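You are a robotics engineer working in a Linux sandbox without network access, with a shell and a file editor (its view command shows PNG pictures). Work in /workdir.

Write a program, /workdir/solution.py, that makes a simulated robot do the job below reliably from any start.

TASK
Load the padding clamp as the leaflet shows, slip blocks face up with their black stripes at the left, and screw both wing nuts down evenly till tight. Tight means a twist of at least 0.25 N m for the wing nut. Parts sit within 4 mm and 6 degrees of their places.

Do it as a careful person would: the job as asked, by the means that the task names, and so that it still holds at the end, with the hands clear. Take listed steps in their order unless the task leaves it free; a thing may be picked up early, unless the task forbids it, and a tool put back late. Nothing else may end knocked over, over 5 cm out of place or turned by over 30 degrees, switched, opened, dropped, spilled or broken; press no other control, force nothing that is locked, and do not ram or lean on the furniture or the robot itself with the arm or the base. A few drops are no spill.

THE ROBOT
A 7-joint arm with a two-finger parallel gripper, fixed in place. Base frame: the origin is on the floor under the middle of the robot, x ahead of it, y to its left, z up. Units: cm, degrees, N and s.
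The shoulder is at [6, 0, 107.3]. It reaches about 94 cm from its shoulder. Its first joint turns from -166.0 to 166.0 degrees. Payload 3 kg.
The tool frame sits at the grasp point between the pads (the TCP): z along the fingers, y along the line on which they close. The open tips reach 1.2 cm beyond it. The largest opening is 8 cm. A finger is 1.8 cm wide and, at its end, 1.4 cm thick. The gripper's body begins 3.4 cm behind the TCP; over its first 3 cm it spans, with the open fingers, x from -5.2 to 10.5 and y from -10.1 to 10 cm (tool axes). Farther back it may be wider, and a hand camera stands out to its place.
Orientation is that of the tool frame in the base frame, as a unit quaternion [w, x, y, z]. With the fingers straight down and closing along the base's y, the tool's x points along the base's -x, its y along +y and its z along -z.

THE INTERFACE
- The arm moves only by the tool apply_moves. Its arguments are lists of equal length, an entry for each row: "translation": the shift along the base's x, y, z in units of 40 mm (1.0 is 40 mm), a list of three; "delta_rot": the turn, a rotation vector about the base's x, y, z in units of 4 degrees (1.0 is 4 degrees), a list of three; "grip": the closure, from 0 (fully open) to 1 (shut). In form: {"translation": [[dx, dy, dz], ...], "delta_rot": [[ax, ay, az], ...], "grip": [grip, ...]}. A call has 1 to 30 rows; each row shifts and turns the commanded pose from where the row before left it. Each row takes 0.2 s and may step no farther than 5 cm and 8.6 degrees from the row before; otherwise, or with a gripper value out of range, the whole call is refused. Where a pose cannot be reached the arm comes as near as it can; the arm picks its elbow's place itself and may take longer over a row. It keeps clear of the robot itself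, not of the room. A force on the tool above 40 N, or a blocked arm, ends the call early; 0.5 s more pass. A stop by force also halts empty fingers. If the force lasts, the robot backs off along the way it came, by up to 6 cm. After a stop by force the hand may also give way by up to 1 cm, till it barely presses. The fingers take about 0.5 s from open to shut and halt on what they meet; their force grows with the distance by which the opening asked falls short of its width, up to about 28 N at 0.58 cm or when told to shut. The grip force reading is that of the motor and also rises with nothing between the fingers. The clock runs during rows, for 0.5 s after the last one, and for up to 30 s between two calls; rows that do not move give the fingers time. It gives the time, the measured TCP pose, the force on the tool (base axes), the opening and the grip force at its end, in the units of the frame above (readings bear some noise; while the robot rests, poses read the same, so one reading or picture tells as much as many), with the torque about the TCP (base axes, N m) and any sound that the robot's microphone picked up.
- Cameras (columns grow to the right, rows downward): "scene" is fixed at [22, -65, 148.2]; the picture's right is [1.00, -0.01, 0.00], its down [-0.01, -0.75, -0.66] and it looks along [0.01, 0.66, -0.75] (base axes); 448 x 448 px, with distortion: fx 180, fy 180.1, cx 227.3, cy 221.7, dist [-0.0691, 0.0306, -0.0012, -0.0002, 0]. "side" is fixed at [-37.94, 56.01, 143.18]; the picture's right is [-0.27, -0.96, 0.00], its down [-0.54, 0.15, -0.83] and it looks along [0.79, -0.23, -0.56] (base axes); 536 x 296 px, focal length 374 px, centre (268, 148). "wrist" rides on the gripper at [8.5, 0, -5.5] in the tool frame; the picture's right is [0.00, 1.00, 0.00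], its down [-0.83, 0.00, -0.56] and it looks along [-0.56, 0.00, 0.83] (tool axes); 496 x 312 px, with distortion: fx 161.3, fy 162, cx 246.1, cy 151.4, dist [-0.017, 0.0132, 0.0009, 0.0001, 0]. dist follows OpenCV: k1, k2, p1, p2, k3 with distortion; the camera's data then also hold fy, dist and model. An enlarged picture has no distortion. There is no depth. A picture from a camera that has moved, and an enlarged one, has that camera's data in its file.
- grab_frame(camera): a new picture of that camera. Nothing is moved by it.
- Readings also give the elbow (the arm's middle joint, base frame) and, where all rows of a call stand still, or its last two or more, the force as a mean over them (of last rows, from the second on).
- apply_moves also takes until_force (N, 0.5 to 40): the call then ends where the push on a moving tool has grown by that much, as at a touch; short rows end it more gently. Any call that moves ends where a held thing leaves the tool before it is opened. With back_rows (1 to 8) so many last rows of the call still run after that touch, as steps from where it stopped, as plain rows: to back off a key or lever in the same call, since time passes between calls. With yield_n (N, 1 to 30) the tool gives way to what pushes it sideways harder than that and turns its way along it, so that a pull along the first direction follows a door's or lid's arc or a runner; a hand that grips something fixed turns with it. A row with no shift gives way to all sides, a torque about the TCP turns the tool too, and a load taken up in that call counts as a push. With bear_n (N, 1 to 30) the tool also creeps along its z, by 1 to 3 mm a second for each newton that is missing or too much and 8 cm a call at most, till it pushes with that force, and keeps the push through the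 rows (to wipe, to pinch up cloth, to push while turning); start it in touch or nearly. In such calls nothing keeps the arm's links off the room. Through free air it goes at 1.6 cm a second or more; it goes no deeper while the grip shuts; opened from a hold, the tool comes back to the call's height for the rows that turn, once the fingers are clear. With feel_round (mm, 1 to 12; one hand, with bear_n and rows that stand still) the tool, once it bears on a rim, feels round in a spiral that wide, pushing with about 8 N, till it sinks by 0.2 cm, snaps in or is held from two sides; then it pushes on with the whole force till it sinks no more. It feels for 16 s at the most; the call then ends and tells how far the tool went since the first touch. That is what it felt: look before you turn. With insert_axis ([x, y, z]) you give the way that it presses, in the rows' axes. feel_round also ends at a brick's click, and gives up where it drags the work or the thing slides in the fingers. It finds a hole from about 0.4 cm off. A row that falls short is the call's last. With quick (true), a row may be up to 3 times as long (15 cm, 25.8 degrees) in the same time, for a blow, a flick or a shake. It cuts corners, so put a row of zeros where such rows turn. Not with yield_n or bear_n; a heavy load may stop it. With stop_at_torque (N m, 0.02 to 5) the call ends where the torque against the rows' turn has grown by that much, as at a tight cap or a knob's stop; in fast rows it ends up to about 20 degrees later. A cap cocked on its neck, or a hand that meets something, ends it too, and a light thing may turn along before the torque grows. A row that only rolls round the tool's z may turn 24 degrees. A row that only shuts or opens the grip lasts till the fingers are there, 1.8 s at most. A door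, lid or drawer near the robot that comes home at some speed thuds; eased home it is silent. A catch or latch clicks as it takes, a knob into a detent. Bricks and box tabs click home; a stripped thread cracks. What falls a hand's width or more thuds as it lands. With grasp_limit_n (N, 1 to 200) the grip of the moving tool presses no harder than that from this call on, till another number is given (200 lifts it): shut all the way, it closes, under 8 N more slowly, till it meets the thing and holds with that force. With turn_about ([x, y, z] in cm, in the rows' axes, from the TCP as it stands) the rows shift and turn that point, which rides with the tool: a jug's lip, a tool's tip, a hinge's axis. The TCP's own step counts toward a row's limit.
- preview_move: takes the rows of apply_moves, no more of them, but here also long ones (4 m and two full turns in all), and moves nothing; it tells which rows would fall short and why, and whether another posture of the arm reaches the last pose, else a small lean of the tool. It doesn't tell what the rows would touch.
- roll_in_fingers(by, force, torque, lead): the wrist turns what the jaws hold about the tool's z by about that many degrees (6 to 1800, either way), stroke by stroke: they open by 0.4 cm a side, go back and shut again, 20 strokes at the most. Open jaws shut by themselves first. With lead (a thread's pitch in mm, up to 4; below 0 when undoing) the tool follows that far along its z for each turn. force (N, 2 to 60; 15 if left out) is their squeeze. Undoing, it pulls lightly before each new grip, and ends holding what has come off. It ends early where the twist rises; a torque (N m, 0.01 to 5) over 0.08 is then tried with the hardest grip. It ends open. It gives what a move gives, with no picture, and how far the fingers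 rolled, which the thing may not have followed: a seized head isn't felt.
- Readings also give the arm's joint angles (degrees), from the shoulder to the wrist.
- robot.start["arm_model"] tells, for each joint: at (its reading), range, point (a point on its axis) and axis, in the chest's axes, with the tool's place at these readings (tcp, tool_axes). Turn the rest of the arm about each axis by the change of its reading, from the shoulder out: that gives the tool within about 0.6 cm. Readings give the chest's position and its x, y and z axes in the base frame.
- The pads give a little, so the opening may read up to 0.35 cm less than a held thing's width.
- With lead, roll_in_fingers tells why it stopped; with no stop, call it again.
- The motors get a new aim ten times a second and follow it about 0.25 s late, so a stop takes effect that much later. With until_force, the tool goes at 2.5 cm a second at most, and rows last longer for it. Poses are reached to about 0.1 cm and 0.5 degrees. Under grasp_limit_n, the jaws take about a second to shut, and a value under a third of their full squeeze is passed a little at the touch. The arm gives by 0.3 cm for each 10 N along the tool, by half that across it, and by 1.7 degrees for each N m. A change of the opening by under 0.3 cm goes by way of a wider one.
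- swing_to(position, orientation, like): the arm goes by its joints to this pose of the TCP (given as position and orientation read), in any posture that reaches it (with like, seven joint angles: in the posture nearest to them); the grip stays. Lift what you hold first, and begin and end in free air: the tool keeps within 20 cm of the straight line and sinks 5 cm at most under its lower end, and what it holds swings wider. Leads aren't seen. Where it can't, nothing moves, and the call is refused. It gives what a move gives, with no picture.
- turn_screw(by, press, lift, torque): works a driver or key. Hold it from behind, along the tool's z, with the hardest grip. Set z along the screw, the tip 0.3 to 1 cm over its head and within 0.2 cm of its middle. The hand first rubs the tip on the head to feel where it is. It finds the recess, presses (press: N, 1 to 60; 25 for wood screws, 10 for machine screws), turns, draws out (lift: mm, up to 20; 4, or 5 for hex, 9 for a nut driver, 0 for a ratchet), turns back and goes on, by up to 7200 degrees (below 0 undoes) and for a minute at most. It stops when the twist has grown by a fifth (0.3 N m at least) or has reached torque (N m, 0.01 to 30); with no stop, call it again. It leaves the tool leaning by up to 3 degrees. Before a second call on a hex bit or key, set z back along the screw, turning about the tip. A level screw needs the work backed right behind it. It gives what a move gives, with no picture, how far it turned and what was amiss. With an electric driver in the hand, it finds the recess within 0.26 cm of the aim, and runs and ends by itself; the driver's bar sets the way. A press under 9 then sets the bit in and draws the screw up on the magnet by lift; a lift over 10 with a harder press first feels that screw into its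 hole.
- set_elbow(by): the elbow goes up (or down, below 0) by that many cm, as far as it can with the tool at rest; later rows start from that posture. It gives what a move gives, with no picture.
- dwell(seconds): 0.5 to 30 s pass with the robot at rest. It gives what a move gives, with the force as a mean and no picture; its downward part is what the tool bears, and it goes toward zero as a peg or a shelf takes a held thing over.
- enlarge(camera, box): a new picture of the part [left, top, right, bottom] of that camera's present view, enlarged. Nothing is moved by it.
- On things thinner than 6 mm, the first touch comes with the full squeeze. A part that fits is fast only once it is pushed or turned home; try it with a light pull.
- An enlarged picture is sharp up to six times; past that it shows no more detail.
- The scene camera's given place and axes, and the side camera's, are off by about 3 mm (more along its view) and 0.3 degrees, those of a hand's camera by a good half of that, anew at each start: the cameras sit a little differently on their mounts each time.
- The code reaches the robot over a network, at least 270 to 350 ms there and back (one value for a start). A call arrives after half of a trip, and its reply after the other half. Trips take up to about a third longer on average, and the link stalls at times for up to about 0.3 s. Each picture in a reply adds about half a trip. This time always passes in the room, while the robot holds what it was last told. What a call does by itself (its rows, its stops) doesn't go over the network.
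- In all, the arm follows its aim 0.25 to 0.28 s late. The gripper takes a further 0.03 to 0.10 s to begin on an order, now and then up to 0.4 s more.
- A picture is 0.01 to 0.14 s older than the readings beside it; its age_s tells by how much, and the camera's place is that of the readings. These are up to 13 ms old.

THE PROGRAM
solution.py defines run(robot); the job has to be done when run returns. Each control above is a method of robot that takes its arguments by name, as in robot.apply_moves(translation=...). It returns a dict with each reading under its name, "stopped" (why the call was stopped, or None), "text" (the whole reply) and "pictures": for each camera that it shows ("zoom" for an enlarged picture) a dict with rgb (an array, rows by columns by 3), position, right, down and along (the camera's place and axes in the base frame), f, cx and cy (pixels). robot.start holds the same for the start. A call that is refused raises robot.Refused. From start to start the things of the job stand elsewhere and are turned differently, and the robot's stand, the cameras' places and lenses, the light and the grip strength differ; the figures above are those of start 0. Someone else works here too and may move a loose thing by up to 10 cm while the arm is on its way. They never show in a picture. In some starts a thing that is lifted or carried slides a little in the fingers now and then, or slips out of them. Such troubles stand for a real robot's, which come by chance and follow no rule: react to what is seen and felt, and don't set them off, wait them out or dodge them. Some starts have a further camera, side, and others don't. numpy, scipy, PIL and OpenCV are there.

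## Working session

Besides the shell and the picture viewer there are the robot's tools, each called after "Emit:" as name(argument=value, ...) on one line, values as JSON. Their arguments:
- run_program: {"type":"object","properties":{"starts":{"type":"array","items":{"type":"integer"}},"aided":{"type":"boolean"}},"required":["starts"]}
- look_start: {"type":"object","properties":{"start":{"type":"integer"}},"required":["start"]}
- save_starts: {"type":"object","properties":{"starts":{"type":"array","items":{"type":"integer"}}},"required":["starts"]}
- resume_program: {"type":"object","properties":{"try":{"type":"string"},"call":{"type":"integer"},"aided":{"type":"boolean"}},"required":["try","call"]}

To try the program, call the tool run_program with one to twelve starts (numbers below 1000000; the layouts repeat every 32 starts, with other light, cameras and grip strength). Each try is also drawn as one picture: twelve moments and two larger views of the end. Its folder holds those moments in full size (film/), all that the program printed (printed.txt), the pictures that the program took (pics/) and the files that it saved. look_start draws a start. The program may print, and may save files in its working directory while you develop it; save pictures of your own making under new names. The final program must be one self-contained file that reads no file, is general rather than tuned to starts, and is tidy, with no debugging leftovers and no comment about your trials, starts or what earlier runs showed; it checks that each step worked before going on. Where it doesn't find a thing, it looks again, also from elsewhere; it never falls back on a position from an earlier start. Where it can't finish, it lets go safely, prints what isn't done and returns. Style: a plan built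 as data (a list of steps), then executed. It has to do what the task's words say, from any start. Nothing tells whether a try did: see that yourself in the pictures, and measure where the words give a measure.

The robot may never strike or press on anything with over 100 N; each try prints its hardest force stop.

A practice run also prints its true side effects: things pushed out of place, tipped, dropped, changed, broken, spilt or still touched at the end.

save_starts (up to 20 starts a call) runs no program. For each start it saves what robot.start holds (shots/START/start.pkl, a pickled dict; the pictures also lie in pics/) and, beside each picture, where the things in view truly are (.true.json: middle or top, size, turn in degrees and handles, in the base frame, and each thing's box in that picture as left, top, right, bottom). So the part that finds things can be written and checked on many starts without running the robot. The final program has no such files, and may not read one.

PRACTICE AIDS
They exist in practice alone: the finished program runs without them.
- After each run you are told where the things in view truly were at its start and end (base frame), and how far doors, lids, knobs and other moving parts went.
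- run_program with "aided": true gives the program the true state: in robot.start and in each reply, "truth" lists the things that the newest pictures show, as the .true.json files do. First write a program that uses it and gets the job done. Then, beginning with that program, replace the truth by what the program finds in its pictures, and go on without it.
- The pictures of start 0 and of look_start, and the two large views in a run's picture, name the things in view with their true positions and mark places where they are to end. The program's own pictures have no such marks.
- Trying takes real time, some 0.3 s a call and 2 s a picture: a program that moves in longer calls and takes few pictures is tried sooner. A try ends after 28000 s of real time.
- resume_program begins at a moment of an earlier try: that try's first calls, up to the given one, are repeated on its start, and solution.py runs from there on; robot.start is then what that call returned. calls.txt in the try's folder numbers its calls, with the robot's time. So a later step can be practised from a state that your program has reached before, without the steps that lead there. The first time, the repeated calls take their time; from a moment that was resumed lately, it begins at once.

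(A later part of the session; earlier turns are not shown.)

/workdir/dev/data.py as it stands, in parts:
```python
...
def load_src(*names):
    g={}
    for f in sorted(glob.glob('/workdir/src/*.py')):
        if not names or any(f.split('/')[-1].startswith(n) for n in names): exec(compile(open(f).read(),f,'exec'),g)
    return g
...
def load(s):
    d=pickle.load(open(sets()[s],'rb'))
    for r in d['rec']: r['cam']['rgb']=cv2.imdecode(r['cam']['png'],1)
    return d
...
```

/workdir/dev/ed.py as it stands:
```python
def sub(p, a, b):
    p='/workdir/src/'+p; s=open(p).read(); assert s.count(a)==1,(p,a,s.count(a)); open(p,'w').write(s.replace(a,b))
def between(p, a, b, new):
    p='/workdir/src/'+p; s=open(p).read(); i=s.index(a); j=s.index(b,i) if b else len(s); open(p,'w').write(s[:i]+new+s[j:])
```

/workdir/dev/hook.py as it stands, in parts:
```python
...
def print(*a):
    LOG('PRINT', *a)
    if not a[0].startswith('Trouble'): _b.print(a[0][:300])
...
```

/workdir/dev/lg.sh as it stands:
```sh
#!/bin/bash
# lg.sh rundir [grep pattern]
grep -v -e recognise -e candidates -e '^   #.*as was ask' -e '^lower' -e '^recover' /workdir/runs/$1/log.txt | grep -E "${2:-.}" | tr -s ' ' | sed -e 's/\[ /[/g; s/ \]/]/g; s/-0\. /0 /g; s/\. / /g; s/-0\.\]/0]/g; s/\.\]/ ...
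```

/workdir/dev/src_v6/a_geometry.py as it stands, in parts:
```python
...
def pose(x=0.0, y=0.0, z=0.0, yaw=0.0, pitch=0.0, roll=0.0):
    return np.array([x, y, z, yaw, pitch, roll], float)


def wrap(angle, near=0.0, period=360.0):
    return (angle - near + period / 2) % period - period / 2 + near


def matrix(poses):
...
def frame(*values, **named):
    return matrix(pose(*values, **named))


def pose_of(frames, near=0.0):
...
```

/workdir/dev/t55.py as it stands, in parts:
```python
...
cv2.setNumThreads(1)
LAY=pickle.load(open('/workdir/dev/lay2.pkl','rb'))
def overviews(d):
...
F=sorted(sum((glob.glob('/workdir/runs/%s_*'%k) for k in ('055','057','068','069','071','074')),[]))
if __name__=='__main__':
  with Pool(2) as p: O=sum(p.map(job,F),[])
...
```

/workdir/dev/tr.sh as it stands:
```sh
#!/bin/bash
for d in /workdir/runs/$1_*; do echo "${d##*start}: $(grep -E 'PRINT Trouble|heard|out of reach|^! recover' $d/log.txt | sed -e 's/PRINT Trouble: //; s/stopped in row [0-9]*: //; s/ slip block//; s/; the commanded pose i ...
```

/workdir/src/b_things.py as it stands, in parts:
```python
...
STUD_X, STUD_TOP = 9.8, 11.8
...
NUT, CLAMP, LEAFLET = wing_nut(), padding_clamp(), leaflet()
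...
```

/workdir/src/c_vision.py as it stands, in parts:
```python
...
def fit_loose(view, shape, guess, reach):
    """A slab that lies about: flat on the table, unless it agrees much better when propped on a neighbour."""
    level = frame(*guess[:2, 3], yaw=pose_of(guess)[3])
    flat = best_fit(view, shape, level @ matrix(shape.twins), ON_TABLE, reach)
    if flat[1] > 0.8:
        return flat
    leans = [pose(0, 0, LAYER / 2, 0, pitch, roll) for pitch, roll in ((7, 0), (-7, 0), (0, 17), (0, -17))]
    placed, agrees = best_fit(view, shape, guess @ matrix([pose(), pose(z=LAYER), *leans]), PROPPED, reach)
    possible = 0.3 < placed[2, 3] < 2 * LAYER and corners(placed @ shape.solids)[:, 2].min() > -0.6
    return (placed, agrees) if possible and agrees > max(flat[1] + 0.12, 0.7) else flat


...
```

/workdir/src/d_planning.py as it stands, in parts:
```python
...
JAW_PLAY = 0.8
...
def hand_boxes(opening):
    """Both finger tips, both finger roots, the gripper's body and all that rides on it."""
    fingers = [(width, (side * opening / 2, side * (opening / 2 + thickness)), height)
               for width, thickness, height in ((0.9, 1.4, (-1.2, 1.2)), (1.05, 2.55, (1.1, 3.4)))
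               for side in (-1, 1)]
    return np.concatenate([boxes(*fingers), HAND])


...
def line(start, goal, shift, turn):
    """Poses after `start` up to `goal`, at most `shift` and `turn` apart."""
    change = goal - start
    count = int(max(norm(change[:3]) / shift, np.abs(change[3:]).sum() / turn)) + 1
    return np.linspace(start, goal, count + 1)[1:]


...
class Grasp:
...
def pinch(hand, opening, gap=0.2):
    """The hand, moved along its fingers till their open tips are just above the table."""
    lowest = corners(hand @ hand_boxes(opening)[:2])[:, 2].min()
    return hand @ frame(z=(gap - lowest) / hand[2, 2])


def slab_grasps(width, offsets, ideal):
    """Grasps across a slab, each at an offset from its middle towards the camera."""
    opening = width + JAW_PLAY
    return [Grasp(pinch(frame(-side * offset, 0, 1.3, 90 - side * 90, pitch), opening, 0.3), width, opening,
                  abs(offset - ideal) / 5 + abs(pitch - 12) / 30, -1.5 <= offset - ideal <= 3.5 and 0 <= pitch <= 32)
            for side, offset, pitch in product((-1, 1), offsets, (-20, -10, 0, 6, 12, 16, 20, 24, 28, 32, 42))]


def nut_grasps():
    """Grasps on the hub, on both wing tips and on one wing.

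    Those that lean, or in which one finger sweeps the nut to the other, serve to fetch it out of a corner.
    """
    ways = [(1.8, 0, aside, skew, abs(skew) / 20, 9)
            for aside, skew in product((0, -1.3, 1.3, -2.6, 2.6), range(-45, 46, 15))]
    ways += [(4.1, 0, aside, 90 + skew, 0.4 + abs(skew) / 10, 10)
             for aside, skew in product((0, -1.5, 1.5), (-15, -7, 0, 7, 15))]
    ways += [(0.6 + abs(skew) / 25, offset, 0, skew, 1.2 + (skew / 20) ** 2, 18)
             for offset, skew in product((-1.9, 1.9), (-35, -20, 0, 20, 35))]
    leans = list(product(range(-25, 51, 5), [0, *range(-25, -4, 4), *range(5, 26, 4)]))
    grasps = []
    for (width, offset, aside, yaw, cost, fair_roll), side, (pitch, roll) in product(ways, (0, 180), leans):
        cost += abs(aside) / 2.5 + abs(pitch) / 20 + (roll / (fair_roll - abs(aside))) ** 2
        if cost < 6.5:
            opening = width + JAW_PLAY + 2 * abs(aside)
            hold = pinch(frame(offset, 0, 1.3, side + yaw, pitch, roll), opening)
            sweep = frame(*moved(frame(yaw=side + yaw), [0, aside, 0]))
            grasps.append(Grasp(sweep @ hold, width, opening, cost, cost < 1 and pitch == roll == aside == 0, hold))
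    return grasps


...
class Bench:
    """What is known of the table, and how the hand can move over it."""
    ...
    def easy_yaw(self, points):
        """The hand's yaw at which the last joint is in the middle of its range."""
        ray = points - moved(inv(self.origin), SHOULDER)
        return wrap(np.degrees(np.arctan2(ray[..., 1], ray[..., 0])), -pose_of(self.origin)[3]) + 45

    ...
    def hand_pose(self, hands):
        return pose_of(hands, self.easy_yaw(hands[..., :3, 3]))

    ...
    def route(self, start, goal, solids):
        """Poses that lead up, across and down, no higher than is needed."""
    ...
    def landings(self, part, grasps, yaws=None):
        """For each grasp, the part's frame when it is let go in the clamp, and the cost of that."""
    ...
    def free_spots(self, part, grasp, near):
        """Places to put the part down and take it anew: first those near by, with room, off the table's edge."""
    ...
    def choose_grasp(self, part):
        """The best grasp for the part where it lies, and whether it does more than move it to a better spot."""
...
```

Emit:
run_program(starts=[64,69,75,80], aided=true)

```text
start 64: the program ran to its end; ended at 936 s after 399 calls; force stops 0; side effects: none; picture: runs/076_start64/film.png
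truly, at the start (base frame, cm): yellow slip block middle [31.4, 52.1, 76.8], turned -50.0 degrees; pink slip block middle [21.8, 50.1, 76.8], turned -47.0 degrees; white slip block middle [63.9, 9.0, 76.8], turned 132.0 degrees; green slip block middle [66.6, 19.8, 76.8], turned -34.0 degrees; plywood pressing board middle [77.2, 23.0, 76.8], turned -52.0 degrees; brown clamp bar middle [37.4, 33.1, 76.7], turned -40.0 degrees; wing nut middle [35.6, 62.6, 77.0], turned 99.0 degrees; wing nut middle [24.3, 70.2, 77.0], turned 168.0 degrees; padding clamp middle [47.5, 37.6, 81.9], turned -45.0 degrees; leaflet middle [59.4, 49.5, 89.3], turned -45.0 degrees
truly, at the end (base frame, cm): yellow slip block middle [47.7, 37.6, 78.4], turned -45.0 degrees; pink slip block middle [47.6, 37.7, 80.0], turned -45.0 degrees; white slip block middle [47.5, 37.6, 81.6], turned -45.0 degrees; green slip block middle [47.6, 37.5, 83.2], turned -45.0 degrees; plywood pressing board middle [47.4, 37.5, 84.8], turned -45.0 degrees; brown clamp bar middle [47.5, 37.6, 86.3], turned -45.0 degrees; wing nut middle [35.6, 62.6, 77.0], turned 99.0 degrees; wing nut middle [24.3, 70.2, 77.0], turned 168.0 degrees; padding clamp middle [47.5, 37.6, 81.9], turned -45.0 degrees; leaflet middle [59.4, 49.5, 89.3], turned -45.0 degrees; red wrapped booklet pack middle [70.1, 63.9, 91.3], turned 133.0 degrees; red wrapped booklet pack middle [70.4, 63.9, 94.7], turned 135.0 degrees; red wrapped booklet pack middle [70.3, 63.8, 98.1], turned 135.0 degrees; red wrapped booklet pack middle [70.0, 64.1, 87.9], turned 135.0 degrees; red wrapped booklet pack middle [70.0, 64.0, 84.5], turned 132.0 degrees; red wrapped booklet pack middle [70.3, 64.0, 81.1], turned 132.0 degrees
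The clamp is loaded and both wing nuts are tight.

start 69: the program ran to its end; ended at 991 s after 412 calls; force stops 0; side effects: none; picture: runs/076_start69/film.png
truly, at the start (base frame, cm): yellow slip block middle [35.4, 56.9, 76.8], turned -47.0 degrees; pink slip block middle [24.4, 55.0, 76.8], turned 118.0 degrees; white slip block middle [63.1, 17.0, 76.8], turned -52.0 degrees; green slip block middle [70.9, 21.3, 76.8], turned -50.0 degrees; plywood pressing board middle [81.5, 24.5, 76.8], turned 140.0 degrees; brown clamp bar middle [47.0, 31.7, 76.7], turned -49.0 degrees; wing nut middle [37.0, 66.2, 77.0], turned -34.0 degrees; wing nut middle [32.4, 76.2, 77.0], turned 75.0 degrees
truly, at the end (base frame, cm): yellow slip block middle [51.1, 41.4, 78.4], turned -45.0 degrees; pink slip block middle [51.1, 41.3, 80.0], turned -45.0 degrees; white slip block middle [51.1, 41.1, 81.6], turned -45.0 degrees; green slip block middle [51.1, 41.3, 83.2], turned -45.0 degrees; plywood pressing board middle [51.1, 41.3, 84.8], turned 135.0 degrees; brown clamp bar middle [51.1, 41.0, 86.3], turned -45.0 degrees; wing nut middle [37.0, 66.2, 77.0], turned -34.0 degrees; wing nut middle [32.4, 76.2, 77.0], turned 75.0 degrees; padding clamp middle [51.1, 41.2, 81.9], turned -45.0 degrees; leaflet middle [63.0, 53.1, 89.3], turned -45.0 degrees; red wrapped booklet pack middle [73.7, 67.4, 91.3], turned 133.0 degrees; red wrapped booklet pack middle [73.9, 67.5, 94.7], turned 135.0 degrees; red wrapped booklet pack middle [73.9, 67.3, 98.1], turned 135.0 degrees; red wrapped booklet pack middle [73.5, 67.7, 87.9], turned 135.0 degrees; red wrapped booklet pack middle [73.6, 67.5, 84.5], turned 132.0 degrees; red wrapped booklet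 pack middle [73.8, 67.5, 81.1], turned 132.0 degrees
The clamp is loaded and both wing nuts are tight.

start 75: the program ran to its end; ended at 1021 s after 368 calls; force stops 0; side effects: none; picture: runs/076_start75/film.png
truly, at the start (base frame, cm): yellow slip block middle [29.2, 58.3, 76.8], turned -45.0 degrees; pink slip block middle [21.5, 50.1, 76.8], turned 139.0 degrees; white slip block middle [58.2, 14.5, 76.8], turned -41.0 degrees; green slip block middle [66.3, 17.9, 76.8], turned -47.0 degrees; plywood pressing board middle [79.9, 22.1, 76.8], turned -104.0 degrees; brown clamp bar middle [41.9, 27.6, 76.7], turned -30.0 degrees; wing nut middle [37.8, 50.7, 77.0], turned 19.0 degrees; wing nut middle [38.8, 66.0, 77.0], turned -108.0 degrees; padding clamp middle [47.5, 37.6, 81.9], turned -45.0 degrees
truly, at the end (base frame, cm): yellow slip block middle [47.6, 37.7, 78.4], turned -45.0 degrees; pink slip block middle [67.0, 17.2, 78.4], turned 81.0 degrees; white slip block middle [58.2, 14.5, 76.8], turned -41.0 degrees; green slip block middle [66.3, 17.9, 76.8], turned -47.0 degrees; plywood pressing board middle [79.9, 22.1, 76.8], turned -104.0 degrees; brown clamp bar middle [41.9, 27.6, 76.7], turned -30.0 degrees; wing nut middle [37.8, 50.7, 77.0], turned 19.0 degrees; wing nut middle [38.8, 66.0, 77.0], turned -108.0 degrees; padding clamp middle [47.5, 37.6, 81.9], turned -45.0 degrees; leaflet middle [59.4, 49.5, 89.3], turned -45.0 degrees; red wrapped booklet pack middle [70.3, 63.8, 98.1], turned 135.0 degrees; red wrapped booklet pack middle [70.4, 63.9, 94.7], turned 135.0 degrees
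Not done: lay in the pink slip block; lay in the white slip block; lay in the green slip block; lay on the pressing board; put the clamp bar over the studs

start 80: the program ran to its end; ended at 909 s after 395 calls; force stops 0; side effects: none; picture: runs/076_start80/film.png
truly, at the start (base frame, cm): yellow slip block middle [26.1, 59.4, 76.8], turned -48.0 degrees; pink slip block middle [18.8, 53.5, 76.8], turned 135.0 degrees; white slip block middle [59.4, 10.5, 76.8], turned 167.0 degrees; green slip block middle [60.5, 26.6, 76.8], turned -46.0 degrees; plywood pressing board middle [77.7, 26.7, 76.8], turned -41.0 degrees; brown clamp bar middle [42.6, 27.1, 76.7], turned -59.0 degrees; wing nut middle [36.0, 71.8, 77.0], turned -85.0 degrees; wing nut middle [25.9, 72.9, 77.0], turned -55.0 degrees
truly, at the end (base frame, cm): yellow slip block middle [44.1, 41.3, 78.4], turned -45.0 degrees; pink slip block middle [44.1, 41.3, 80.0], turned -45.0 degrees; white slip block middle [44.0, 41.0, 81.6], turned -45.0 degrees; green slip block middle [44.1, 41.2, 83.2], turned -45.0 degrees; plywood pressing board middle [44.0, 41.3, 84.8], turned -45.0 degrees; brown clamp bar middle [44.1, 41.2, 86.3], turned -45.0 degrees; wing nut middle [36.0, 71.8, 77.0], turned -85.0 degrees; wing nut middle [25.9, 72.9, 77.0], turned -55.0 degrees; padding clamp middle [44.0, 41.2, 81.9], turned -45.0 degrees; leaflet middle [55.4, 52.9, 89.3], turned -45.0 degrees; red wrapped booklet pack middle [66.6, 67.4, 91.3], turned 133.0 degrees; red wrapped booklet pack middle [66.8, 67.5, 94.7], turned 135.0 degrees; red wrapped booklet pack middle [66.8, 67.3, 98.1], turned 135.0 degrees; red wrapped booklet pack middle [66.4, 67.7, 87.9], turned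 135.0 degrees; red wrapped booklet pack middle [66.5, 67.5, 84.5], turned 132.0 degrees; red wrapped booklet pack middle [66.7, 67.5, 81.1], turned 132.0 degrees
The clamp is loaded and both wing nuts are tight.
```

```bash
cd /workdir && dev/tr.sh 076 | sed -e 's/ 1 dropped;//g; s/\[[^]]*\]//g; s/ slip block//g'; dev/lg.sh 076_start75 | awk '/DROP pink/{f=1} f' | grep -E 'PRINT|^G|^!|(pink|green) q 0\.[6-9]' | head -24
```

```text
64:  1 DROP yellow on green ; 1 DROP pink on white ; 1 DROP white on clamp bar ; 1 DROP green on pressing board ; 1 DROP pressing board on clamp bar ;
69:  1 DROP yellow on white ; 1 DROP pink on pressing board ; 1 the held thing left the tool now the measured one; 1 DROP white on green ; 1 DROP green on clamp bar ; 1 DROP pressing board on clamp bar ;
75:  1 DROP yellow on green ; 1 DROP pink on white ; 7 the hand cannot get at the pink;
80:  1 DROP yellow on pressing board ; 1 DROP pink on white ; 1 DROP white on pressing board ; 1 DROP green on clamp bar ; 1 DROP pressing board on clamp bar ;
PRINT Trouble: DROP pink on white slip block [28.22 -0.62 0 125.18]
PRINT Trouble: dropped
fit_slab/fit_seated v52 pink q 0.99 [-0.01 0.11 1.64 -0.1 0.08 0.27] d [-0.01 0.11 -1.56 -0.1 0.08 0.27] err [-28.21 0.8 0.04] -126.1 tilt 0
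fit_slab/fit_loose v59 pink q 0.83 [28.26 -0.35 0 125.49] d [-0.03 0.2 0 -0.51] err [0.06 0.35 -1.6] -0.5 tilt 0
fit_slab/fit_loose v60 pink q 0.69 [28.32 -0.36 0 125.77] d [-0.05 -0.04 0 0.28] err [0.12 0.34 -1.6] -0.2 tilt 0
fit_slab/fit_loose v60 pink q 0.95 [28.28 -0.62 1.42 125.45 -0.55 -2.78] d [-0.23 0.14 1.42 -0.04 -0.55 -2.78] err [0.06 0.05 -0.18] -0.5 tilt 0
fit_slab/fit_loose v59 green q 0.72 [38.55 30.79 0 93.13] d [-12.63 0.27 0 177.13] err [11.34 31.49 0] 95.1 tilt 0
fit_slab/fit_loose v63 green q 0.63 [17.08 14.18 0 89.86] d [-11.58 0.48 0 179.86] err [-10.13 14.88 0] 91.9 tilt 0
! choose_grasp #154 the hand cannot get at the pink
! pick #154 the hand cannot get at the pink
PRINT Trouble: the hand cannot get at the pink
fit_slab/fit_seated v70 pink q 0.99 [0 0.07 1.63 -0.07 0.26 0.2] d [0 0.07 -1.57 -0.07 0.26 0.2] err [-28.19 0.77 0.03] -126.1 tilt 0
fit_slab/fit_loose v77 pink q 0.83 [28.28 -0.38 0 125.45] d [0.25 -0.03 0 -0.55] err [0.08 0.32 -1.6] -0.5 tilt 0
fit_slab/fit_loose v78 pink q 0.70 [28.32 -0.4 0 125.74] d [-0.04 -0.02 0 0.29] err [0.12 0.3 -1.6] -0.2 tilt 0
fit_slab/fit_loose v78 pink q 0.95 [28.28 -0.66 1.41 125.45 -0.56 -3.06] d [-0.22 0.16 1.41 0 -0.56 -3.06] err [0.05 0.01 -0.19] -0.5 tilt 0
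fit_slab/fit_loose v77 green q 0.68 [38.66 30.82 0 94.03] d [-12.65 0.39 0 178.03] err [11.46 31.52 0] 96.0 tilt 0
! choose_grasp #188 the hand cannot get at the pink
! pick #188 the hand cannot get at the pink
PRINT Trouble: the hand cannot get at the pink
fit_slab/fit_seated v88 pink q 0.99 [-0.02 0.1 1.63 -0.14 0.06 0.28] d [-0.02 0.1 -1.57 -0.14 0.06 0.28] err [-28.21 0.8 0.03] -126.1 tilt 0
fit_slab/fit_loose v93 pink q 0.83 [28.3 -0.38 0 125.48] d [0.24 -0.04 0 -0.52] err [0.1 0.32 -1.6] -0.5 tilt 0
fit_slab/fit_loose v94 pink q 0.68 [28.33 -0.39 0 125.78] d [-0.02 -0.03 0 0.3] err [0.13 0.31 -1.6] -0.2 tilt 0
fit_slab/fit_loose v94 pink q 0.95 [28.3 -0.64 1.42 125.47 -0.57 -3.12] d [-0.21 0.15 1.42 -0.01 -0.57 -3.12] err [0.07 0.03 -0.18] -0.5 tilt 0
fit_slab/fit_loose v93 pink q 0.89 [23.94 -8.86 0 4.04] d [-0.06 0.14 0 4.04] err [-4.26 -8.16 -1.6] -121.9 tilt 0
```

```bash
cd /workdir/dev && cat > e.py <<'E'
from ed import *
sub('c_vision.py','''    if flat[1] > 0.8:
        return flat
''','')
between('d_planning.py','def slab_grasps','def nut_grasps','''def slab_grasps(width, offsets, ideal):
    """Grasps across a slab at offsets towards the camera. Shallow ones serve to lift it off a neighbour."""
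    opening, pitches, grasps = width + JAW_PLAY, (-20, -10, 0, 6, 12, 16, 20, 24, 28, 32, 42), []
    for side, offset, pitch, shallow in product((-1, 1), offsets, pitches, (False, True)):
        hand = pinch(frame(-side * offset, 0, 1.3, 90 - side * 90, pitch), opening, 0.7 if shallow else 0.3)
        exact = -1.5 <= offset - ideal <= 3.5 and 0 <= pitch <= 32 and not shallow
        grasps.append(Grasp(hand, width, opening, abs(offset - ideal) / 5 + abs(pitch - 12) / 30 + 3 * shallow, exact))
    return grasps


''')
E
python e.py; cd .. && dev/build.sh spy hook x9; awk 'length>120' src/*.py
```

```text
(no output)
```

Emit:
run_program(starts=[75,66,71,84,88,93], aided=true)

```text
start 75: the program ran to its end; ended at 1752 s after 709 calls; force stops 0; side effects: clamp bar on the floor; picture: runs/077_start75/film.png
truly, at the start (base frame, cm): yellow slip block middle [29.2, 58.3, 76.8], turned -45.0 degrees; pink slip block middle [21.5, 50.1, 76.8], turned 139.0 degrees; white slip block middle [58.2, 14.5, 76.8], turned -41.0 degrees; green slip block middle [66.3, 17.9, 76.8], turned -47.0 degrees; plywood pressing board middle [79.9, 22.1, 76.8], turned -104.0 degrees; brown clamp bar middle [41.9, 27.6, 76.7], turned -30.0 degrees; wing nut middle [37.8, 50.7, 77.0], turned 19.0 degrees; wing nut middle [38.8, 66.0, 77.0], turned -108.0 degrees; padding clamp middle [47.5, 37.6, 81.9], turned -45.0 degrees
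truly, at the end (base frame, cm): yellow slip block middle [47.6, 37.6, 78.4], turned -45.0 degrees; pink slip block middle [47.5, 37.6, 80.0], turned -45.0 degrees; white slip block middle [47.6, 37.8, 81.6], turned -45.0 degrees; green slip block middle [47.6, 37.6, 83.2], turned -45.0 degrees; plywood pressing board middle [47.5, 37.7, 84.8], turned 135.0 degrees; brown clamp bar middle [32.3, -24.3, 0.7], turned 90.0 degrees; wing nut middle [37.8, 50.7, 77.0], turned 19.0 degrees; wing nut middle [38.8, 66.0, 77.0], turned -108.0 degrees; padding clamp middle [47.5, 37.6, 81.9], turned -45.0 degrees; leaflet middle [59.4, 49.5, 89.3], turned -45.0 degrees; red wrapped booklet pack middle [70.3, 63.8, 98.1], turned 135.0 degrees; red wrapped booklet pack middle [70.4, 63.9, 94.7], turned 135.0 degrees
Not done: put the clamp bar over the studs

start 66: the program ran to its end; ended at 1697 s after 664 calls; force stops 0; side effects: none; picture: runs/077_start66/film.png
truly, at the start (base frame, cm): yellow slip block middle [33.7, 46.9, 76.8], turned -22.0 degrees; pink slip block middle [21.4, 43.3, 76.8], turned 135.0 degrees; white slip block middle [62.8, 7.5, 76.8], turned 122.0 degrees; green slip block middle [68.0, 17.1, 76.8], turned -59.0 degrees; plywood pressing board middle [77.6, 20.7, 76.8], turned -41.0 degrees; brown clamp bar middle [46.2, 25.0, 76.7], turned -53.0 degrees; wing nut middle [26.1, 61.3, 77.0], turned 24.0 degrees; wing nut middle [25.6, 69.2, 77.0], turned 87.0 degrees; padding clamp middle [51.1, 34.1, 81.9], turned -45.0 degrees
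truly, at the end (base frame, cm): yellow slip block middle [51.0, 34.1, 78.4], turned -45.0 degrees; pink slip block middle [51.1, 34.2, 80.0], turned -45.0 degrees; white slip block middle [51.1, 34.0, 81.6], turned -45.0 degrees; green slip block middle [51.0, 34.3, 83.2], turned -45.0 degrees; plywood pressing board middle [51.0, 34.2, 84.8], turned -45.0 degrees; brown clamp bar middle [51.0, 34.1, 86.3], turned -45.0 degrees; wing nut middle [26.1, 61.3, 77.0], turned 24.0 degrees; wing nut middle [25.6, 69.2, 77.0], turned 87.0 degrees; padding clamp middle [51.1, 34.1, 81.9], turned -45.0 degrees; leaflet middle [60.4, 47.7, 89.3], turned -45.0 degrees; red wrapped booklet pack middle [73.7, 60.3, 91.3], turned 133.0 degrees; red wrapped booklet pack middle [73.9, 60.4, 94.7], turned 135.0 degrees; red wrapped booklet pack middle [73.5, 60.6, 87.9], turned 135.0 degrees; red wrapped booklet pack middle [73.9, 60.2, 98.1], turned 135.0 degrees; red wrapped booklet pack middle [73.6, 60.5, 77.7], turned 133.0 degrees; glue bottle middle [89.8, 44.5, 84.7], turned 155.0 degrees
The clamp is loaded and both wing nuts are tight.

start 71: the program ran to its end; ended at 910 s after 416 calls; force stops 0; side effects: none; picture: runs/077_start71/film.png
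truly, at the start (base frame, cm): yellow slip block middle [30.4, 57.3, 76.8], turned -47.0 degrees; pink slip block middle [22.2, 53.8, 76.8], turned -44.0 degrees; white slip block middle [53.8, 16.4, 76.8], turned -39.0 degrees; green slip block middle [67.8, 21.1, 76.8], turned -12.0 degrees; plywood pressing board middle [78.7, 26.6, 76.8], turned -35.0 degrees; brown clamp bar middle [28.7, 38.4, 76.7], turned -43.0 degrees; wing nut middle [36.2, 72.3, 77.0], turned -90.0 degrees; wing nut middle [24.6, 71.0, 77.0], turned -50.0 degrees; padding clamp middle [44.0, 41.2, 81.9], turned -45.0 degrees; leaflet middle [55.9, 53.1, 89.3], turned -45.0 degrees; red wrapped booklet pack middle [66.8, 67.3, 98.1], turned 135.0 degrees; red wrapped booklet pack middle [66.8, 67.5, 94.7], turned 135.0 degrees
truly, at the end (base frame, cm): yellow slip block middle [43.8, 41.1, 78.4], turned -45.0 degrees; pink slip block middle [43.8, 41.2, 80.0], turned -45.0 degrees; white slip block middle [43.9, 41.2, 81.6], turned -45.0 degrees; green slip block middle [43.9, 41.1, 83.2], turned -45.0 degrees; plywood pressing board middle [44.0, 41.4, 84.8], turned -45.0 degrees; brown clamp bar middle [44.1, 41.2, 86.3], turned -45.0 degrees; wing nut middle [36.2, 72.3, 77.0], turned -90.0 degrees; wing nut middle [24.6, 71.0, 77.0], turned -50.0 degrees; padding clamp middle [44.0, 41.2, 81.9], turned -45.0 degrees; leaflet middle [55.9, 53.1, 89.3], turned -45.0 degrees; red wrapped booklet pack middle [66.6, 67.4, 91.3], turned 133.0 degrees; red wrapped booklet pack middle [66.8, 67.5, 94.7], turned 135.0 degrees; red wrapped booklet pack middle [66.8, 67.3, 98.1], turned 135.0 degrees; red wrapped booklet pack middle [66.4, 67.7, 87.9], turned 135.0 degrees; red wrapped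 booklet pack middle [66.5, 67.5, 84.5], turned 132.0 degrees; red wrapped booklet pack middle [66.7, 67.5, 81.1], turned 132.0 degrees
The clamp is loaded and both wing nuts are tight.

start 84: the program ran to its end; ended at 1060 s after 450 calls; force stops 0; side effects: none; picture: runs/077_start84/film.png
truly, at the start (base frame, cm): yellow slip block middle [30.9, 54.8, 76.8], turned -67.0 degrees; pink slip block middle [23.5, 46.7, 76.8], turned -52.0 degrees; white slip block middle [57.0, 14.8, 76.8], turned -36.0 degrees; green slip block middle [63.8, 21.4, 76.8], turned -41.0 degrees; plywood pressing board middle [75.7, 22.2, 76.8], turned -49.0 degrees; brown clamp bar middle [38.7, 30.4, 76.7], turned -35.0 degrees; wing nut middle [16.8, 60.8, 77.0], turned 141.0 degrees; wing nut middle [22.4, 67.8, 77.0], turned -150.0 degrees; padding clamp middle [47.5, 37.6, 81.9], turned -45.0 degrees
truly, at the end (base frame, cm): yellow slip block middle [47.5, 37.8, 78.4], turned -45.0 degrees; pink slip block middle [47.6, 37.6, 80.0], turned -45.0 degrees; white slip block middle [47.5, 37.8, 81.6], turned -45.0 degrees; green slip block middle [47.7, 37.6, 83.2], turned -45.0 degrees; plywood pressing board middle [47.6, 37.7, 84.8], turned -45.0 degrees; brown clamp bar middle [47.5, 37.8, 86.3], turned -45.0 degrees; wing nut middle [16.8, 60.8, 77.0], turned 141.0 degrees; wing nut middle [22.4, 67.8, 77.0], turned -150.0 degrees; padding clamp middle [47.5, 37.6, 81.9], turned -45.0 degrees; leaflet middle [59.4, 49.5, 89.3], turned -45.0 degrees; red wrapped booklet pack middle [70.1, 63.9, 91.3], turned 133.0 degrees; red wrapped booklet pack middle [70.4, 63.9, 94.7], turned 135.0 degrees; red wrapped booklet pack middle [70.3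, 63.8, 98.1], turned 135.0 degrees; glue bottle middle [86.3, 48.1, 84.7], turned 155.0 degrees; paste brush middle [87.7, 32.5, 76.8], turned 143.0 degrees
The clamp is loaded and both wing nuts are tight.

start 88: the program ran to its end; ended at 858 s after 354 calls; force stops 0; side effects: none; picture: runs/077_start88/film.png
truly, at the start (base frame, cm): yellow slip block middle [33.4, 57.4, 76.8], turned -52.0 degrees; pink slip block middle [26.4, 49.8, 76.8], turned -40.0 degrees; white slip block middle [58.6, 17.6, 76.8], turned 110.0 degrees; green slip block middle [66.4, 26.0, 76.8], turned -50.0 degrees; plywood pressing board middle [81.4, 27.8, 76.8], turned 131.0 degrees; brown clamp bar middle [43.2, 32.3, 76.7], turned -45.0 degrees; wing nut middle [46.2, 72.3, 77.0], turned 67.0 degrees; wing nut middle [32.2, 71.3, 77.0], turned -48.0 degrees
truly, at the end (base frame, cm): yellow slip block middle [51.2, 41.3, 78.4], turned -45.0 degrees; pink slip block middle [51.1, 41.2, 80.0], turned -45.0 degrees; white slip block middle [51.1, 41.3, 81.6], turned -45.0 degrees; green slip block middle [51.2, 41.2, 83.2], turned -45.0 degrees; plywood pressing board middle [51.0, 41.2, 84.8], turned 135.0 degrees; brown clamp bar middle [51.1, 41.1, 86.3], turned -45.0 degrees; wing nut middle [46.2, 72.3, 77.0], turned 67.0 degrees; wing nut middle [32.2, 71.3, 77.0], turned -48.0 degrees; padding clamp middle [51.1, 41.2, 81.9], turned -45.0 degrees; leaflet middle [63.0, 53.1, 89.3], turned -45.0 degrees; red wrapped booklet pack middle [73.7, 67.4, 91.3], turned 133.0 degrees; red wrapped booklet pack middle [73.9, 67.5, 94.7], turned 135.0 degrees; red wrapped booklet pack middle [73.9, 67.3, 98.1], turned 135.0 degrees; red wrapped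 booklet pack middle [73.5, 67.7, 87.9], turned 135.0 degrees; red wrapped booklet pack middle [73.6, 67.5, 84.5], turned 132.0 degrees; red wrapped booklet pack middle [73.8, 67.5, 81.1], turned 132.0 degrees
The clamp is loaded and both wing nuts are tight.

start 93: the program ran to its end; ended at 1056 s after 435 calls; force stops 0; side effects: none; picture: runs/077_start93/film.png
truly, at the start (base frame, cm): yellow slip block middle [29.8, 55.3, 76.8], turned -54.0 degrees; pink slip block middle [21.6, 49.2, 76.8], turned -34.0 degrees; white slip block middle [56.7, 13.6, 76.8], turned -41.0 degrees; green slip block middle [63.0, 20.5, 76.8], turned -50.0 degrees; plywood pressing board middle [78.2, 14.8, 76.8], turned -166.0 degrees; brown clamp bar middle [42.2, 28.8, 76.7], turned -38.0 degrees; wing nut middle [32.0, 63.6, 77.0], turned 128.0 degrees; wing nut middle [40.9, 74.0, 77.0], turned -143.0 degrees; padding clamp middle [47.5, 37.6, 81.9], turned -45.0 degrees; leaflet middle [56.5, 51.4, 89.3], turned -44.0 degrees; red wrapped booklet pack middle [70.3, 63.8, 98.1], turned 135.0 degrees; red wrapped booklet pack middle [70.4, 63.9, 94.7], turned 135.0 degrees
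truly, at the end (base frame, cm): yellow slip block middle [47.6, 37.7, 78.4], turned -45.0 degrees; pink slip block middle [47.5, 37.8, 80.0], turned -45.0 degrees; white slip block middle [47.5, 37.7, 81.6], turned -45.0 degrees; green slip block middle [47.5, 37.8, 83.2], turned -45.0 degrees; plywood pressing board middle [47.5, 37.7, 84.8], turned 135.0 degrees; brown clamp bar middle [47.5, 37.6, 86.3], turned -45.0 degrees; wing nut middle [32.0, 63.6, 77.0], turned 128.0 degrees; wing nut middle [40.9, 74.0, 77.0], turned -143.0 degrees; padding clamp middle [47.5, 37.6, 81.9], turned -45.0 degrees; leaflet middle [56.5, 51.4, 89.3], turned -44.0 degrees; red wrapped booklet pack middle [70.1, 63.9, 91.3], turned 133.0 degrees; red wrapped booklet pack middle [70.4, 63.9, 94.7], turned 135.0 degrees; red wrapped booklet pack middle [70.3, 63.8, 98.1], turned 135.0 degrees; red wrapped booklet pack middle [70.0, 64.1, 87.9], turned 135.0 degrees; red wrapped booklet pack middle [70.0, 64.0, 84.5], turned 132.0 degrees; red wrapped booklet pack middle [70.3, 64.0, 81.1], turned 132.0 degrees
The clamp is loaded and both wing nuts are tight.
```

```bash
cd /workdir && dev/tr.sh 077 | sed -e 's/ 1 dropped;//g; s/\[[^]]*\]//g; s/ slip block//g'; dev/lg.sh 077_start75 | awk '/DROP green/{f=1} f' | grep -E 'PRINT|^G|^!|^pick|^put|^insert|^ #|clamp bar q 0\.[6-9]' | head -50 | cut -c1-160
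```

```text
66:  1 DROP yellow on white ; 6 the yellow is no longer where it was; 1 the pink is no longer where it was; 1 DROP pink on green ; 1 DROP white on pressing board ; 1 DROP green on pressing board ; 1 DROP pressing board on clamp bar ;
71:  1 DROP yellow on pink ; 1 DROP pink on white ; 1 DROP white on clamp bar ; 1 DROP green on clamp bar ; 1 DROP pressing board on clamp bar ; 1 the pressing board is no longer where it was;
75:  2 the held thing left the tool now the measured one; 1 DROP pink on white ; 2 the held thing left the tool now the measured one; 1 DROP green on pressing board ; 1 DROP pressing board on clamp bar ; 1 #491 the held thing left the tool {'heard': 'thud'} ; 1 the held thing left the tool now the measured one; 7 the clamp bar is not in sight;
84:  1 DROP yellow on pink ; 1 DROP pink on green ; 1 DROP white on pressing board ; 1 DROP green on pressing board ; 1 DROP pressing board on clamp bar ;
88:  1 the held thing left the tool now the measured one; 1 DROP pink on green ; 1 DROP white on green ; 1 #201 the held thing left the tool {'heard': 'thud'} ; 3 the held thing left the tool now the measured one;
93:  1 DROP yellow on green ; 1 DROP pink on green ; 1 DROP white on pressing board ; 1 DROP green on pressing board ; 1 DROP pressing board on clamp bar ;
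PRINT Trouble: DROP green on pressing board [29.69 3.38 0 -92.41]
PRINT Trouble: dropped
fit_slab/fit_loose v158 clamp bar q 0.98 [3.07 -11.03 0 14.63] d [-0.32 0.04 0 2.63] err [-0.03 0.03 0] -0.3 tilt 0
fit_slab/fit_loose v158 clamp bar q 0.99 [3.07 -10.99 0.14 14.66 0.39 2.07] d [-0.32 0.08 0.14 2.66 0.39 2.07] err [-0.02 0.05 0.14] -0.3 tilt 0
fit_slab/fit_loose v159 clamp bar q 0.94 [3.08 -11.05 0 14.64] d [0.01 -0.02 0 0.01] err [-0.02 0.02 0] -0.3 tilt 0
fit_slab/fit_loose v159 clamp bar q 0.96 [3.09 -11.01 0.18 14.69 0.92 1.93] d [0.01 0.01 0.18 0.06 0.92 1.93] err [0 0.03 0.18] -0.3 tilt 0
G green [-0.08 0 1.66 -180 12 0] w5.4 c0.0 True
pick #389 t988 [29.5 3.36 2.06 88.85 7.51 0.06] w 5.47 j3 -7.5 ([0.3, 0.2, -0.1], 29.0)
put_down #394 t1000 [25.26 0.71 7.65 -1.48 11.89 -0.23] w 8.0 j3 -16.5 ([0.6, -0.5, -0.7], 0.1)
G green [-0.08 0 1.66 -180 12 0] w5.4 c0.0 True
pick #401 t1012 [25.17 0.58 1.66 -0.84 12.45 -0.03] w 5.36 j3 -13.7 ([0.6, 0.0, 0.4], 28.6)
insert/check_clamp v163 padding clamp q 0.97 [0.02 -0.06 0 -0.08] d [0.02 -0.06 0 -0.08] err [0.02 -0.03 0] -0.0 tilt 0
insert #410 t1032 [0.11 0.03 8.08 180.22 12.31 0.65] w 5.36 j3 4.1 ([0.0, 0.1, 0.5], 29.2)
G pressing board [0.08 0 1.66 0 12 0] w5.4 c0.0 True
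pick #421 t1051 [33.97 11.99 1.52 120.95 12.05 0.24] w 5.36 j3 -6.1 ([0.7, 0.8, -0.5], 29.1)
PRINT Trouble: DROP pressing board on clamp bar [16.33 -9.76 0 61.87]
PRINT Trouble: dropped
fit_slab/fit_loose v176 clamp bar q 0.97 [3.06 -11.09 0 14.58] d [0.12 0.29 0 2.58] err [-0.05 -0.03 0] -0.4 tilt 0
fit_slab/fit_loose v176 clamp bar q 0.98 [3.04 -11.05 0.12 14.58 -0.21 2.09] d [0.11 0.33 0.12 2.58 -0.21 2.09] err [-0.06 -0.02 0.12] -0.4 tilt 0
fit_slab/fit_loose v177 clamp bar q 0.92 [3.08 -11.1 0 14.58] d [0.02 -0.01 0 0] err [-0.03 -0.04 0] -0.4 tilt 0
fit_slab/fit_loose v177 clamp bar q 0.96 [3.07 -11.07 0.2 14.61 0.68 1.95] d [0.01 0.02 0.2 0.03 0.68 1.95] err [-0.02 -0.03 0.2] -0.4 tilt 0
G pressing board [2.92 0 1.66 -180 12 0] w5.4 c0.6 True
pick #453 t1127 [19.13 -8.28 1.72 231.3 11.97 -0.14] w 5.38 j3 -0.1 ([-1.0, -1.0, 1.2], 28.7)
insert/check_clamp v180 padding clamp q 0.89 [0.1 -0.03 0 -0.08] d [0.1 -0.03 0 -0.08] err [0.1] -0.0 tilt 0
insert/check_clamp v182 padding clamp q 0.90 [-0.03 -0.06 0 0.07] d [-0.03 -0.06 0 0.07] err [-0.03 -0.03 0] 0.1 tilt 0
insert/check_clamp v184 padding clamp q 0.94 [0.02 -0.01 0 -0.16] d [0.02 -0.01 0 -0.16] err [0.03 0.02 0] -0.1 tilt 0
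insert #479 t1176 [2.75 0.05 9.93 180 20.17 -0.37] w 5.38 j3 15.6 ([0.8, 0.0, 1.8], 29.2)
G clamp bar [-10.88 0 1.66 -180 12 0] w2.8 c2.8 False
fit_slab/fit_loose v186 clamp bar q 0.93 [3.01 -11.05 0 14.8] d [-0.05 0.06 0 0.22] err [-0.09 0.01 0] -0.2 tilt 0
fit_slab/fit_loose v186 clamp bar q 0.98 [3.21 -11.05 0.42 14.7 -0.27 -1.24] d [0.14 0.01 0.42 0.11 -0.27 -1.24] err [0.1 0.03 0.42] -0.3 tilt 0
pick #490 t1194 [-7.44 -13.81 1.7 194.88 12.01 -0.02] w 2.77 j3 14.4 ([0.5, 0.0, -0.7], 28.8)
 #491  19: the held thing left the tool; the commanded pose is {'heard': 'thud'} [1.6, -1.4, -0.9]
! put_down #491  19: the held thing left the tool
PRINT Trouble:  19: the held thing left the tool
PRINT Trouble: the clamp bar is not in sight
PRINT Trouble: the clamp bar is not in sight
fit_slab/fit_loose v227 clamp bar q 0.60 [31.58 23.76 0.48 9.71 -2.62 -5.01] d [-0.61 0.09 0.48 -2.29 -2.62 -5.01] err [-1.45 78.38 76.48] 54.7 tilt 180
PRINT Trouble: the clamp bar is not in sight
PRINT Trouble: the clamp bar is not in sight
PRINT Trouble: the clamp bar is not in sight
PRINT Trouble: the clamp bar is not in sight
fit_slab/fit_loose v279 clamp bar q 0.60 [56.84 10.34 2.96 2.66 2.73 15.32] d [0.24 -0.26 2.96 2.66 2.73 15.32] err [23.89 64.72 78.93] 47.7 tilt 180
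fit_slab/fit_loose v279 clamp bar q 0.61 [31.36 23.76 0 14.02] d [-0.83 0.14 0 2.02] err [-1.63 78.33 76] 59.0 tilt 180
fit_slab/fit_loose v279 clamp bar q 0.63 [31.76 22.96 0.96 14.11 -2.4 -10.94] d [-0.6 -0.73 0.96 2.11 -2.4 -10.94] err [-1.29 77.65 76.95] 59.1 tilt 180
PRINT Trouble: the clamp bar is not in sight
PRINT Not done: put the clamp bar over the studs
```

```bash
cd /workdir/dev && cat > t58.py <<'E'
from data import *
g=load_src(); globals().update({k:v for k,v in g.items() if k[0]!='_'}); np.set_printoptions(precision=1,suppress=True,linewidth=200)
import json,sys
LAY=pickle.load(open('/workdir/dev/lay2.pkl','rb')); NL=pickle.load(open('/workdir/dev/lay.pkl','rb'))
def bench_of(k):
    L=LAY[k]; c=[t for t in L if t['name']=='padding clamp'][0]; b=Bench(); b.origin=frame(*c['centre'][:2],76,c['yaw'])
    F=lambda t: inv(b.origin)@frame(*t['centre'][:2],76,t['yaw'])
    nuts=[t for t in NL[k] if t['name']=='wing nut']
    for n,p in b.parts.items():
        if p.shape is NUT: p.place=F(nuts.pop()) if nuts else None
        else: p.place=F([t for t in L if t['name'].endswith(n)][0])
    lf=[t for t in L if t['name']=='leaflet']
    if lf: b.leaflet=F(lf[0])@frame(0,-16.85)
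    return b
def path(b,p,grasp,start,goal):
    solids=np.concatenate([hand_boxes(grasp.width),inv(grasp.hand)@p.shape.solids])
    r=b.route(start,goal,solids); P=np.concatenate([line(a,c,1.5,6) for a,c in zip([start]+r,r)])
    return r,(matrix(P)@inv(grasp.hand))[:,:3,3]
def sim(k):
    b=bench_of(k); out=[]
    order=list(b.parts.values()); nuts=sorted([p for p in order[6:] if p.place is not None],key=lambda p:p.place[1,3])
    for p,x in zip(nuts,(STUD_X,-STUD_X)): p.seat=frame(x,0,STUD_TOP)
    for p in order[:6]+nuts:
        for _ in range(3):
            grasp,direct=b.choose_grasp(p); start=b.hand_pose(p.place@grasp.hand); was=p.place; p.place=None
            if grasp.hold is not None: grasp=replace(grasp,hand=grasp.hold,opening=grasp.width+.8)
            if direct: break
            ch=[]
            for spot in islice(b.free_spots(p,grasp,was),15):
                with suppress(Trouble): ch.append((spot,*path(b,p,grasp,start,b.hand_pose(spot@grasp.hand)+pose(z=.6))))
            spot,r,C=min(ch,key=lambda c: round(np.max(c[1],axis=0)[2])); p.place=spot
            out.append('%s MOVE g%s %s->%s ymin %.0f zmax %.0f'%(p.name[:7],pose_of(grasp.hand)[[0,4]],pose_of(was)[[0,1,3]],pose_of(spot)[[0,1,3]],C[:,1].min(),C[:,2].max()))
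        if p.shape is NUT: goal=pose(*p.seat[:3,3],b.easy_yaw(p.seat[:3,3])+135)+pose(z=3.4)
        else:
            nearest=wrap(0,pose_of(was)[3],p.shape.period); (landing,),_=b.landings(p,[grasp],[nearest,nearest+p.shape.period])
            above=b.hand_pose(frame(z=STUD_TOP+3,yaw=pose_of(landing)[3])@grasp.hand); goal=above+pose(yaw=np.copysign(20,b.easy_yaw(above[:3])-above[3]))
        r,C=path(b,p,grasp,start,goal)
        if C[:,1].min()<min(-13,was[1,3]-.5): out.append('%s IN y0 %.0f ymin %.0f'%(p.name[:7],was[1,3],C[:,1].min()))
        p.place,p.seated=p.seat,True
    return k,out
if __name__=='__main__':
    from multiprocessing import Pool
    with Pool(2) as pool:
        for k,o in pool.map(sim,range(32)): print(k,re.sub(r' +',' ',' | '.join(o)))
E
time python t58.py
```

```text
0 yellow IN y0 -1 ymin -13 | clamp b MOVE g[-9. -0.] [ -4. -10.3 5. ]->[28. 4. 35.] ymin -22 zmax 9
1 yellow IN y0 -2 ymin -14 | left wi MOVE g[-0. -5.] [-33. 11.1 105. ]->[-34. 7. 105.] ymin 7 zmax 1
2 yellow IN y0 -3 ymin -15 | clamp b MOVE g[ 9. -0.] [ 3. -9.9 -8. ]->[28. 4. 22.] ymin -10 zmax 1
3 yellow MOVE g[-3.1 12. ] [-21. -0.5 -1. ]->[-25. 1. -1.] ymin -0 zmax 1 | green s IN y0 -2 ymin -14 | left wi MOVE g[ 0. -0.] [-30.9 13.4 96. ]->[-34. 7. 96.] ymin 7 zmax 1 | right w MOVE g[ -0. -25.] [-25. 15.1 104. ]->[-28. 7. 134.] ymin 7 zmax 1
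4 clamp b MOVE g[10.8 -0. ] [ 0.1 -10. -9. ]->[28. 4. 21.] ymin -10 zmax 1
5 yellow MOVE g[-1.6 12. ] [-22.2 0. -2. ]->[-28. 1. 178.] ymin -1 zmax 5 | clamp b MOVE g[ 9. -0.] [ 3.8 -9.6 -4. ]->[28. -2. -4.] ymin -14 zmax 1 | clamp b IN y0 -2 ymin -14 | left wi MOVE g[-0. -5.] [-38. 11.5 120. ]->[-37. 7. 120.] ymin 7 zmax 1
6 clamp b MOVE g[-10.8 6. ] [ 4.9 -11.7 -174. ]->[ 28. 1. -174.] ymin -12 zmax 1 | right w MOVE g[ 0.2 -0. ] [-29.9 17.9 -99. ]->[-31. 7. -69.] ymin 6 zmax 1
7 yellow MOVE g[-3.1 12. ] [-21. 1.8 -2. ]->[-34. 1. 28.] ymin 1 zmax 5 | right w MOVE g[-0.1 30. ] [-27.5 16.5 -45. ]->[-28. 7. -45.] ymin 7 zmax 1
8 yellow MOVE g[-1.6 16. ] [-22.4 1.8 -4. ]->[-25. 1. -4.] ymin 1 zmax 1 | clamp b MOVE g[10.8 -0. ] [ 4.2 -9.2 4. ]->[28. -2. 4.] ymin -14 zmax 1 | clamp b IN y0 -2 ymin -14 | right w MOVE g[ 0.1 -20. ] [ -26.7 13.5 -137. ]->[ -28. 7. -137.] ymin 7 zmax 1
9 clamp b MOVE g[11. 24.] [ 1.1 -9.6 2. ]->[28. -2. 2.] ymin -14 zmax 1 | clamp b IN y0 -2 ymin -14 | right w MOVE g[ 0. -5.] [-28.4 16.7 144. ]->[-31. 7. 144.] ymin 7 zmax 1
10 pink sl IN y0 -11 ymin -23 | clamp b MOVE g[ 10.1 -10. ] [ 2.3 -8.8 -4. ]->[28. -2. -4.] ymin -14 zmax 1 | clamp b IN y0 -2 ymin -14
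11 white s IN y0 -9 ymin -21 | clamp b MOVE g[-10.9 12. ] [ 3.1 -11. 15. ]->[ 31. 1. -165.] ymin -24 zmax 1 | right w MOVE g[-0.2 25. ] [-16.1 2.4 64. ]->[-22. 1. 64.] ymin 1 zmax 1 | left wi MOVE g[ -0. -20.] [-26.2 13.9 -63. ]->[-28. 7. -33.] ymin 7 zmax 1
12 clamp b MOVE g[-10.7 12. ] [ -0.5 -10.4 7. ]->[-28. -2. 7.] ymin -14 zmax 1 | clamp b IN y0 -2 ymin -14 | left wi MOVE g[ 0. -0.] [-39.1 8.1 175. ]->[-37. 7. 175.] ymin 7 zmax 1
13 clamp b MOVE g[10.8 -0. ] [ 0.6 -11.7 1. ]->[28. -2. 1.] ymin -14 zmax 1 | clamp b IN y0 -2 ymin -14
14 yellow MOVE g[-5.1 16. ] [-22.1 -0.4 -18. ]->[-28. 1. -18.] ymin -0 zmax 1 | clamp b MOVE g[-11. 24.] [ 4.5 -10.6 17. ]->[ 28. -2. 167.] ymin -28 zmax 1 | clamp b IN y0 -2 ymin -14
15 clamp b MOVE g[10.8 -0. ] [ 2.5 -9.8 -2. ]->[28. -2. -2.] ymin -14 zmax 1 | clamp b IN y0 -2 ymin -14 | left wi MOVE g[-0.1 5. ] [-26.1 8.8 103. ]->[-28. 7. 103.] ymin 7 zmax 1
16 clamp b IN y0 -11 ymin -23 | right w MOVE g[-2. -5.] [-27.3 16. -40. ]->[-28. 7. -40.] ymin 7 zmax 1
17 clamp b MOVE g[10.8 6. ] [ 3.3 -8.9 -6. ]->[28. 1. -6.] ymin -11 zmax 1 | right w MOVE g[ -0. -15.] [-26.6 11.2 -61. ]->[-28. 7. -61.] ymin 7 zmax 1 | left wi MOVE g[-0.7 45. ] [-29.2 19.6 106. ]->[-28. 7. 106.] ymin 7 zmax 1
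18 clamp b MOVE g[ 8. -0.] [ 7.5 -11.5 10. ]->[28. 1. 10.] ymin -11 zmax 1 | right w MOVE g[ 0. 35.] [-26.9 12.7 90. ]->[-28. 7. 90.] ymin 7 zmax 1
19 clamp b MOVE g[10.8 -0. ] [ -0.1 -11.3 -2. ]->[28. -2. -2.] ymin -14 zmax 1 | clamp b IN y0 -2 ymin -14 | left wi MOVE g[ 0.1 -15. ] [-38.3 14.7 -42. ]->[-37. 7. -42.] ymin 7 zmax 1
20 yellow MOVE g[ 3.1 16. ] [-23.9 0.4 -22. ]->[-28. 4. -82.] ymin -8 zmax 5 | clamp b MOVE g[-9. 6.] [ -1.1 -11.3 10. ]->[28. 4. 40.] ymin -11 zmax 7
21 clamp b MOVE g[-10.9 16. ] [-0.6 -9.3 5. ]->[-31. 1. -25.] ymin -21 zmax 1 | right w MOVE g[-0. 10.] [-19.2 2.8 -1. ]->[-25. -2. 29.] ymin -2 zmax 1
22 clamp b MOVE g[-11.1 28. ] [ -0.9 -10.7 -2. ]->[-28. -5. -2.] ymin -23 zmax 1 | left wi MOVE g[-0.3 30. ] [-35. 20.7 120. ]->[-34. 7. 120.] ymin 7 zmax 1
23 yellow IN y0 -2 ymin -14
24 yellow IN y0 -1 ymin -13 | clamp b MOVE g[10.8 6. ] [ 0.7 -11.9 0. ]->[28. -2. 0.] ymin -14 zmax 1 | clamp b IN y0 -2 ymin -14 | right w MOVE g[ -0.1 -25. ] [-25.5 18.5 112. ]->[-28. 7. 142.] ymin 7 zmax 1
25 clamp b MOVE g[11.1 28. ] [ 0.4 -8.7 0. ]->[28. -2. 0.] ymin -14 zmax 1 | clamp b IN y0 -2 ymin -14 | right w MOVE g[ 0.1 10. ] [-30.7 9.3 -89. ]->[-31. 7. -89.] ymin 7 zmax 1 | left wi MOVE g[ 0.1 40. ] [-29.1 16.2 -51. ]->[-31. 7. -51.] ymin 7 zmax 1
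26 green s IN y0 -1 ymin -13 | pressin MOVE g[ 1.6 -10. ] [ 40. 6.1 -92. ]->[ 40. 4. -92.] ymin 4 zmax 1 | clamp b MOVE g[-10.9 12. ] [ -2.5 -11. -3. ]->[-22. -8. -3.] ymin -11 zmax 1
27 clamp b MOVE g[-10.9 16. ] [ 2.2 -10.5 7. ]->[ 28. -2. -173.] ymin -25 zmax 1 | left wi MOVE g[ 0. 10.] [ -32.8 15.6 -148. ]->[ -34. 7. -148.] ymin 7 zmax 1 | right w MOVE g[ -2.2 -25. ] [-25.6 16.1 70. ]->[-28. 7. 70.] ymin 7 zmax 1
28 right w MOVE g[ 2. -5.] [ -26.8 18.5 -155. ]->[ -28. 7. -155.] ymin 7 zmax 1
29 yellow MOVE g[-3.1 12. ] [-25. 0. -9.]->[-31. 1. -9.] ymin -0 zmax 1 | green s IN y0 -1 ymin -13 | clamp b MOVE g[ 11. -20.] [ 2.5 -10. 7. ]->[28. 1. 7.] ymin -11 zmax 1 | right w MOVE g[ 0.1 15. ] [-29.3 7.4 173. ]->[-31. 7. 173.] ymin 7 zmax 1 | left wi MOVE g[ 0.1 -5. ] [-30.4 21.1 -98. ]->[-31. 7. -68.] ymin -5 zmax 1
30 right w MOVE g[ 1.9 -10. ] [-25.1 17. 177. ]->[-28. 7. 177.] ymin 7 zmax 1
31 clamp b MOVE g[10.8 6. ] [ -1.2 -10.4 -15. ]->[28. 1. 15.] ymin -11 zmax 1
real	0m52.217s
user	1m32.569s
sys	0m6.301s
```

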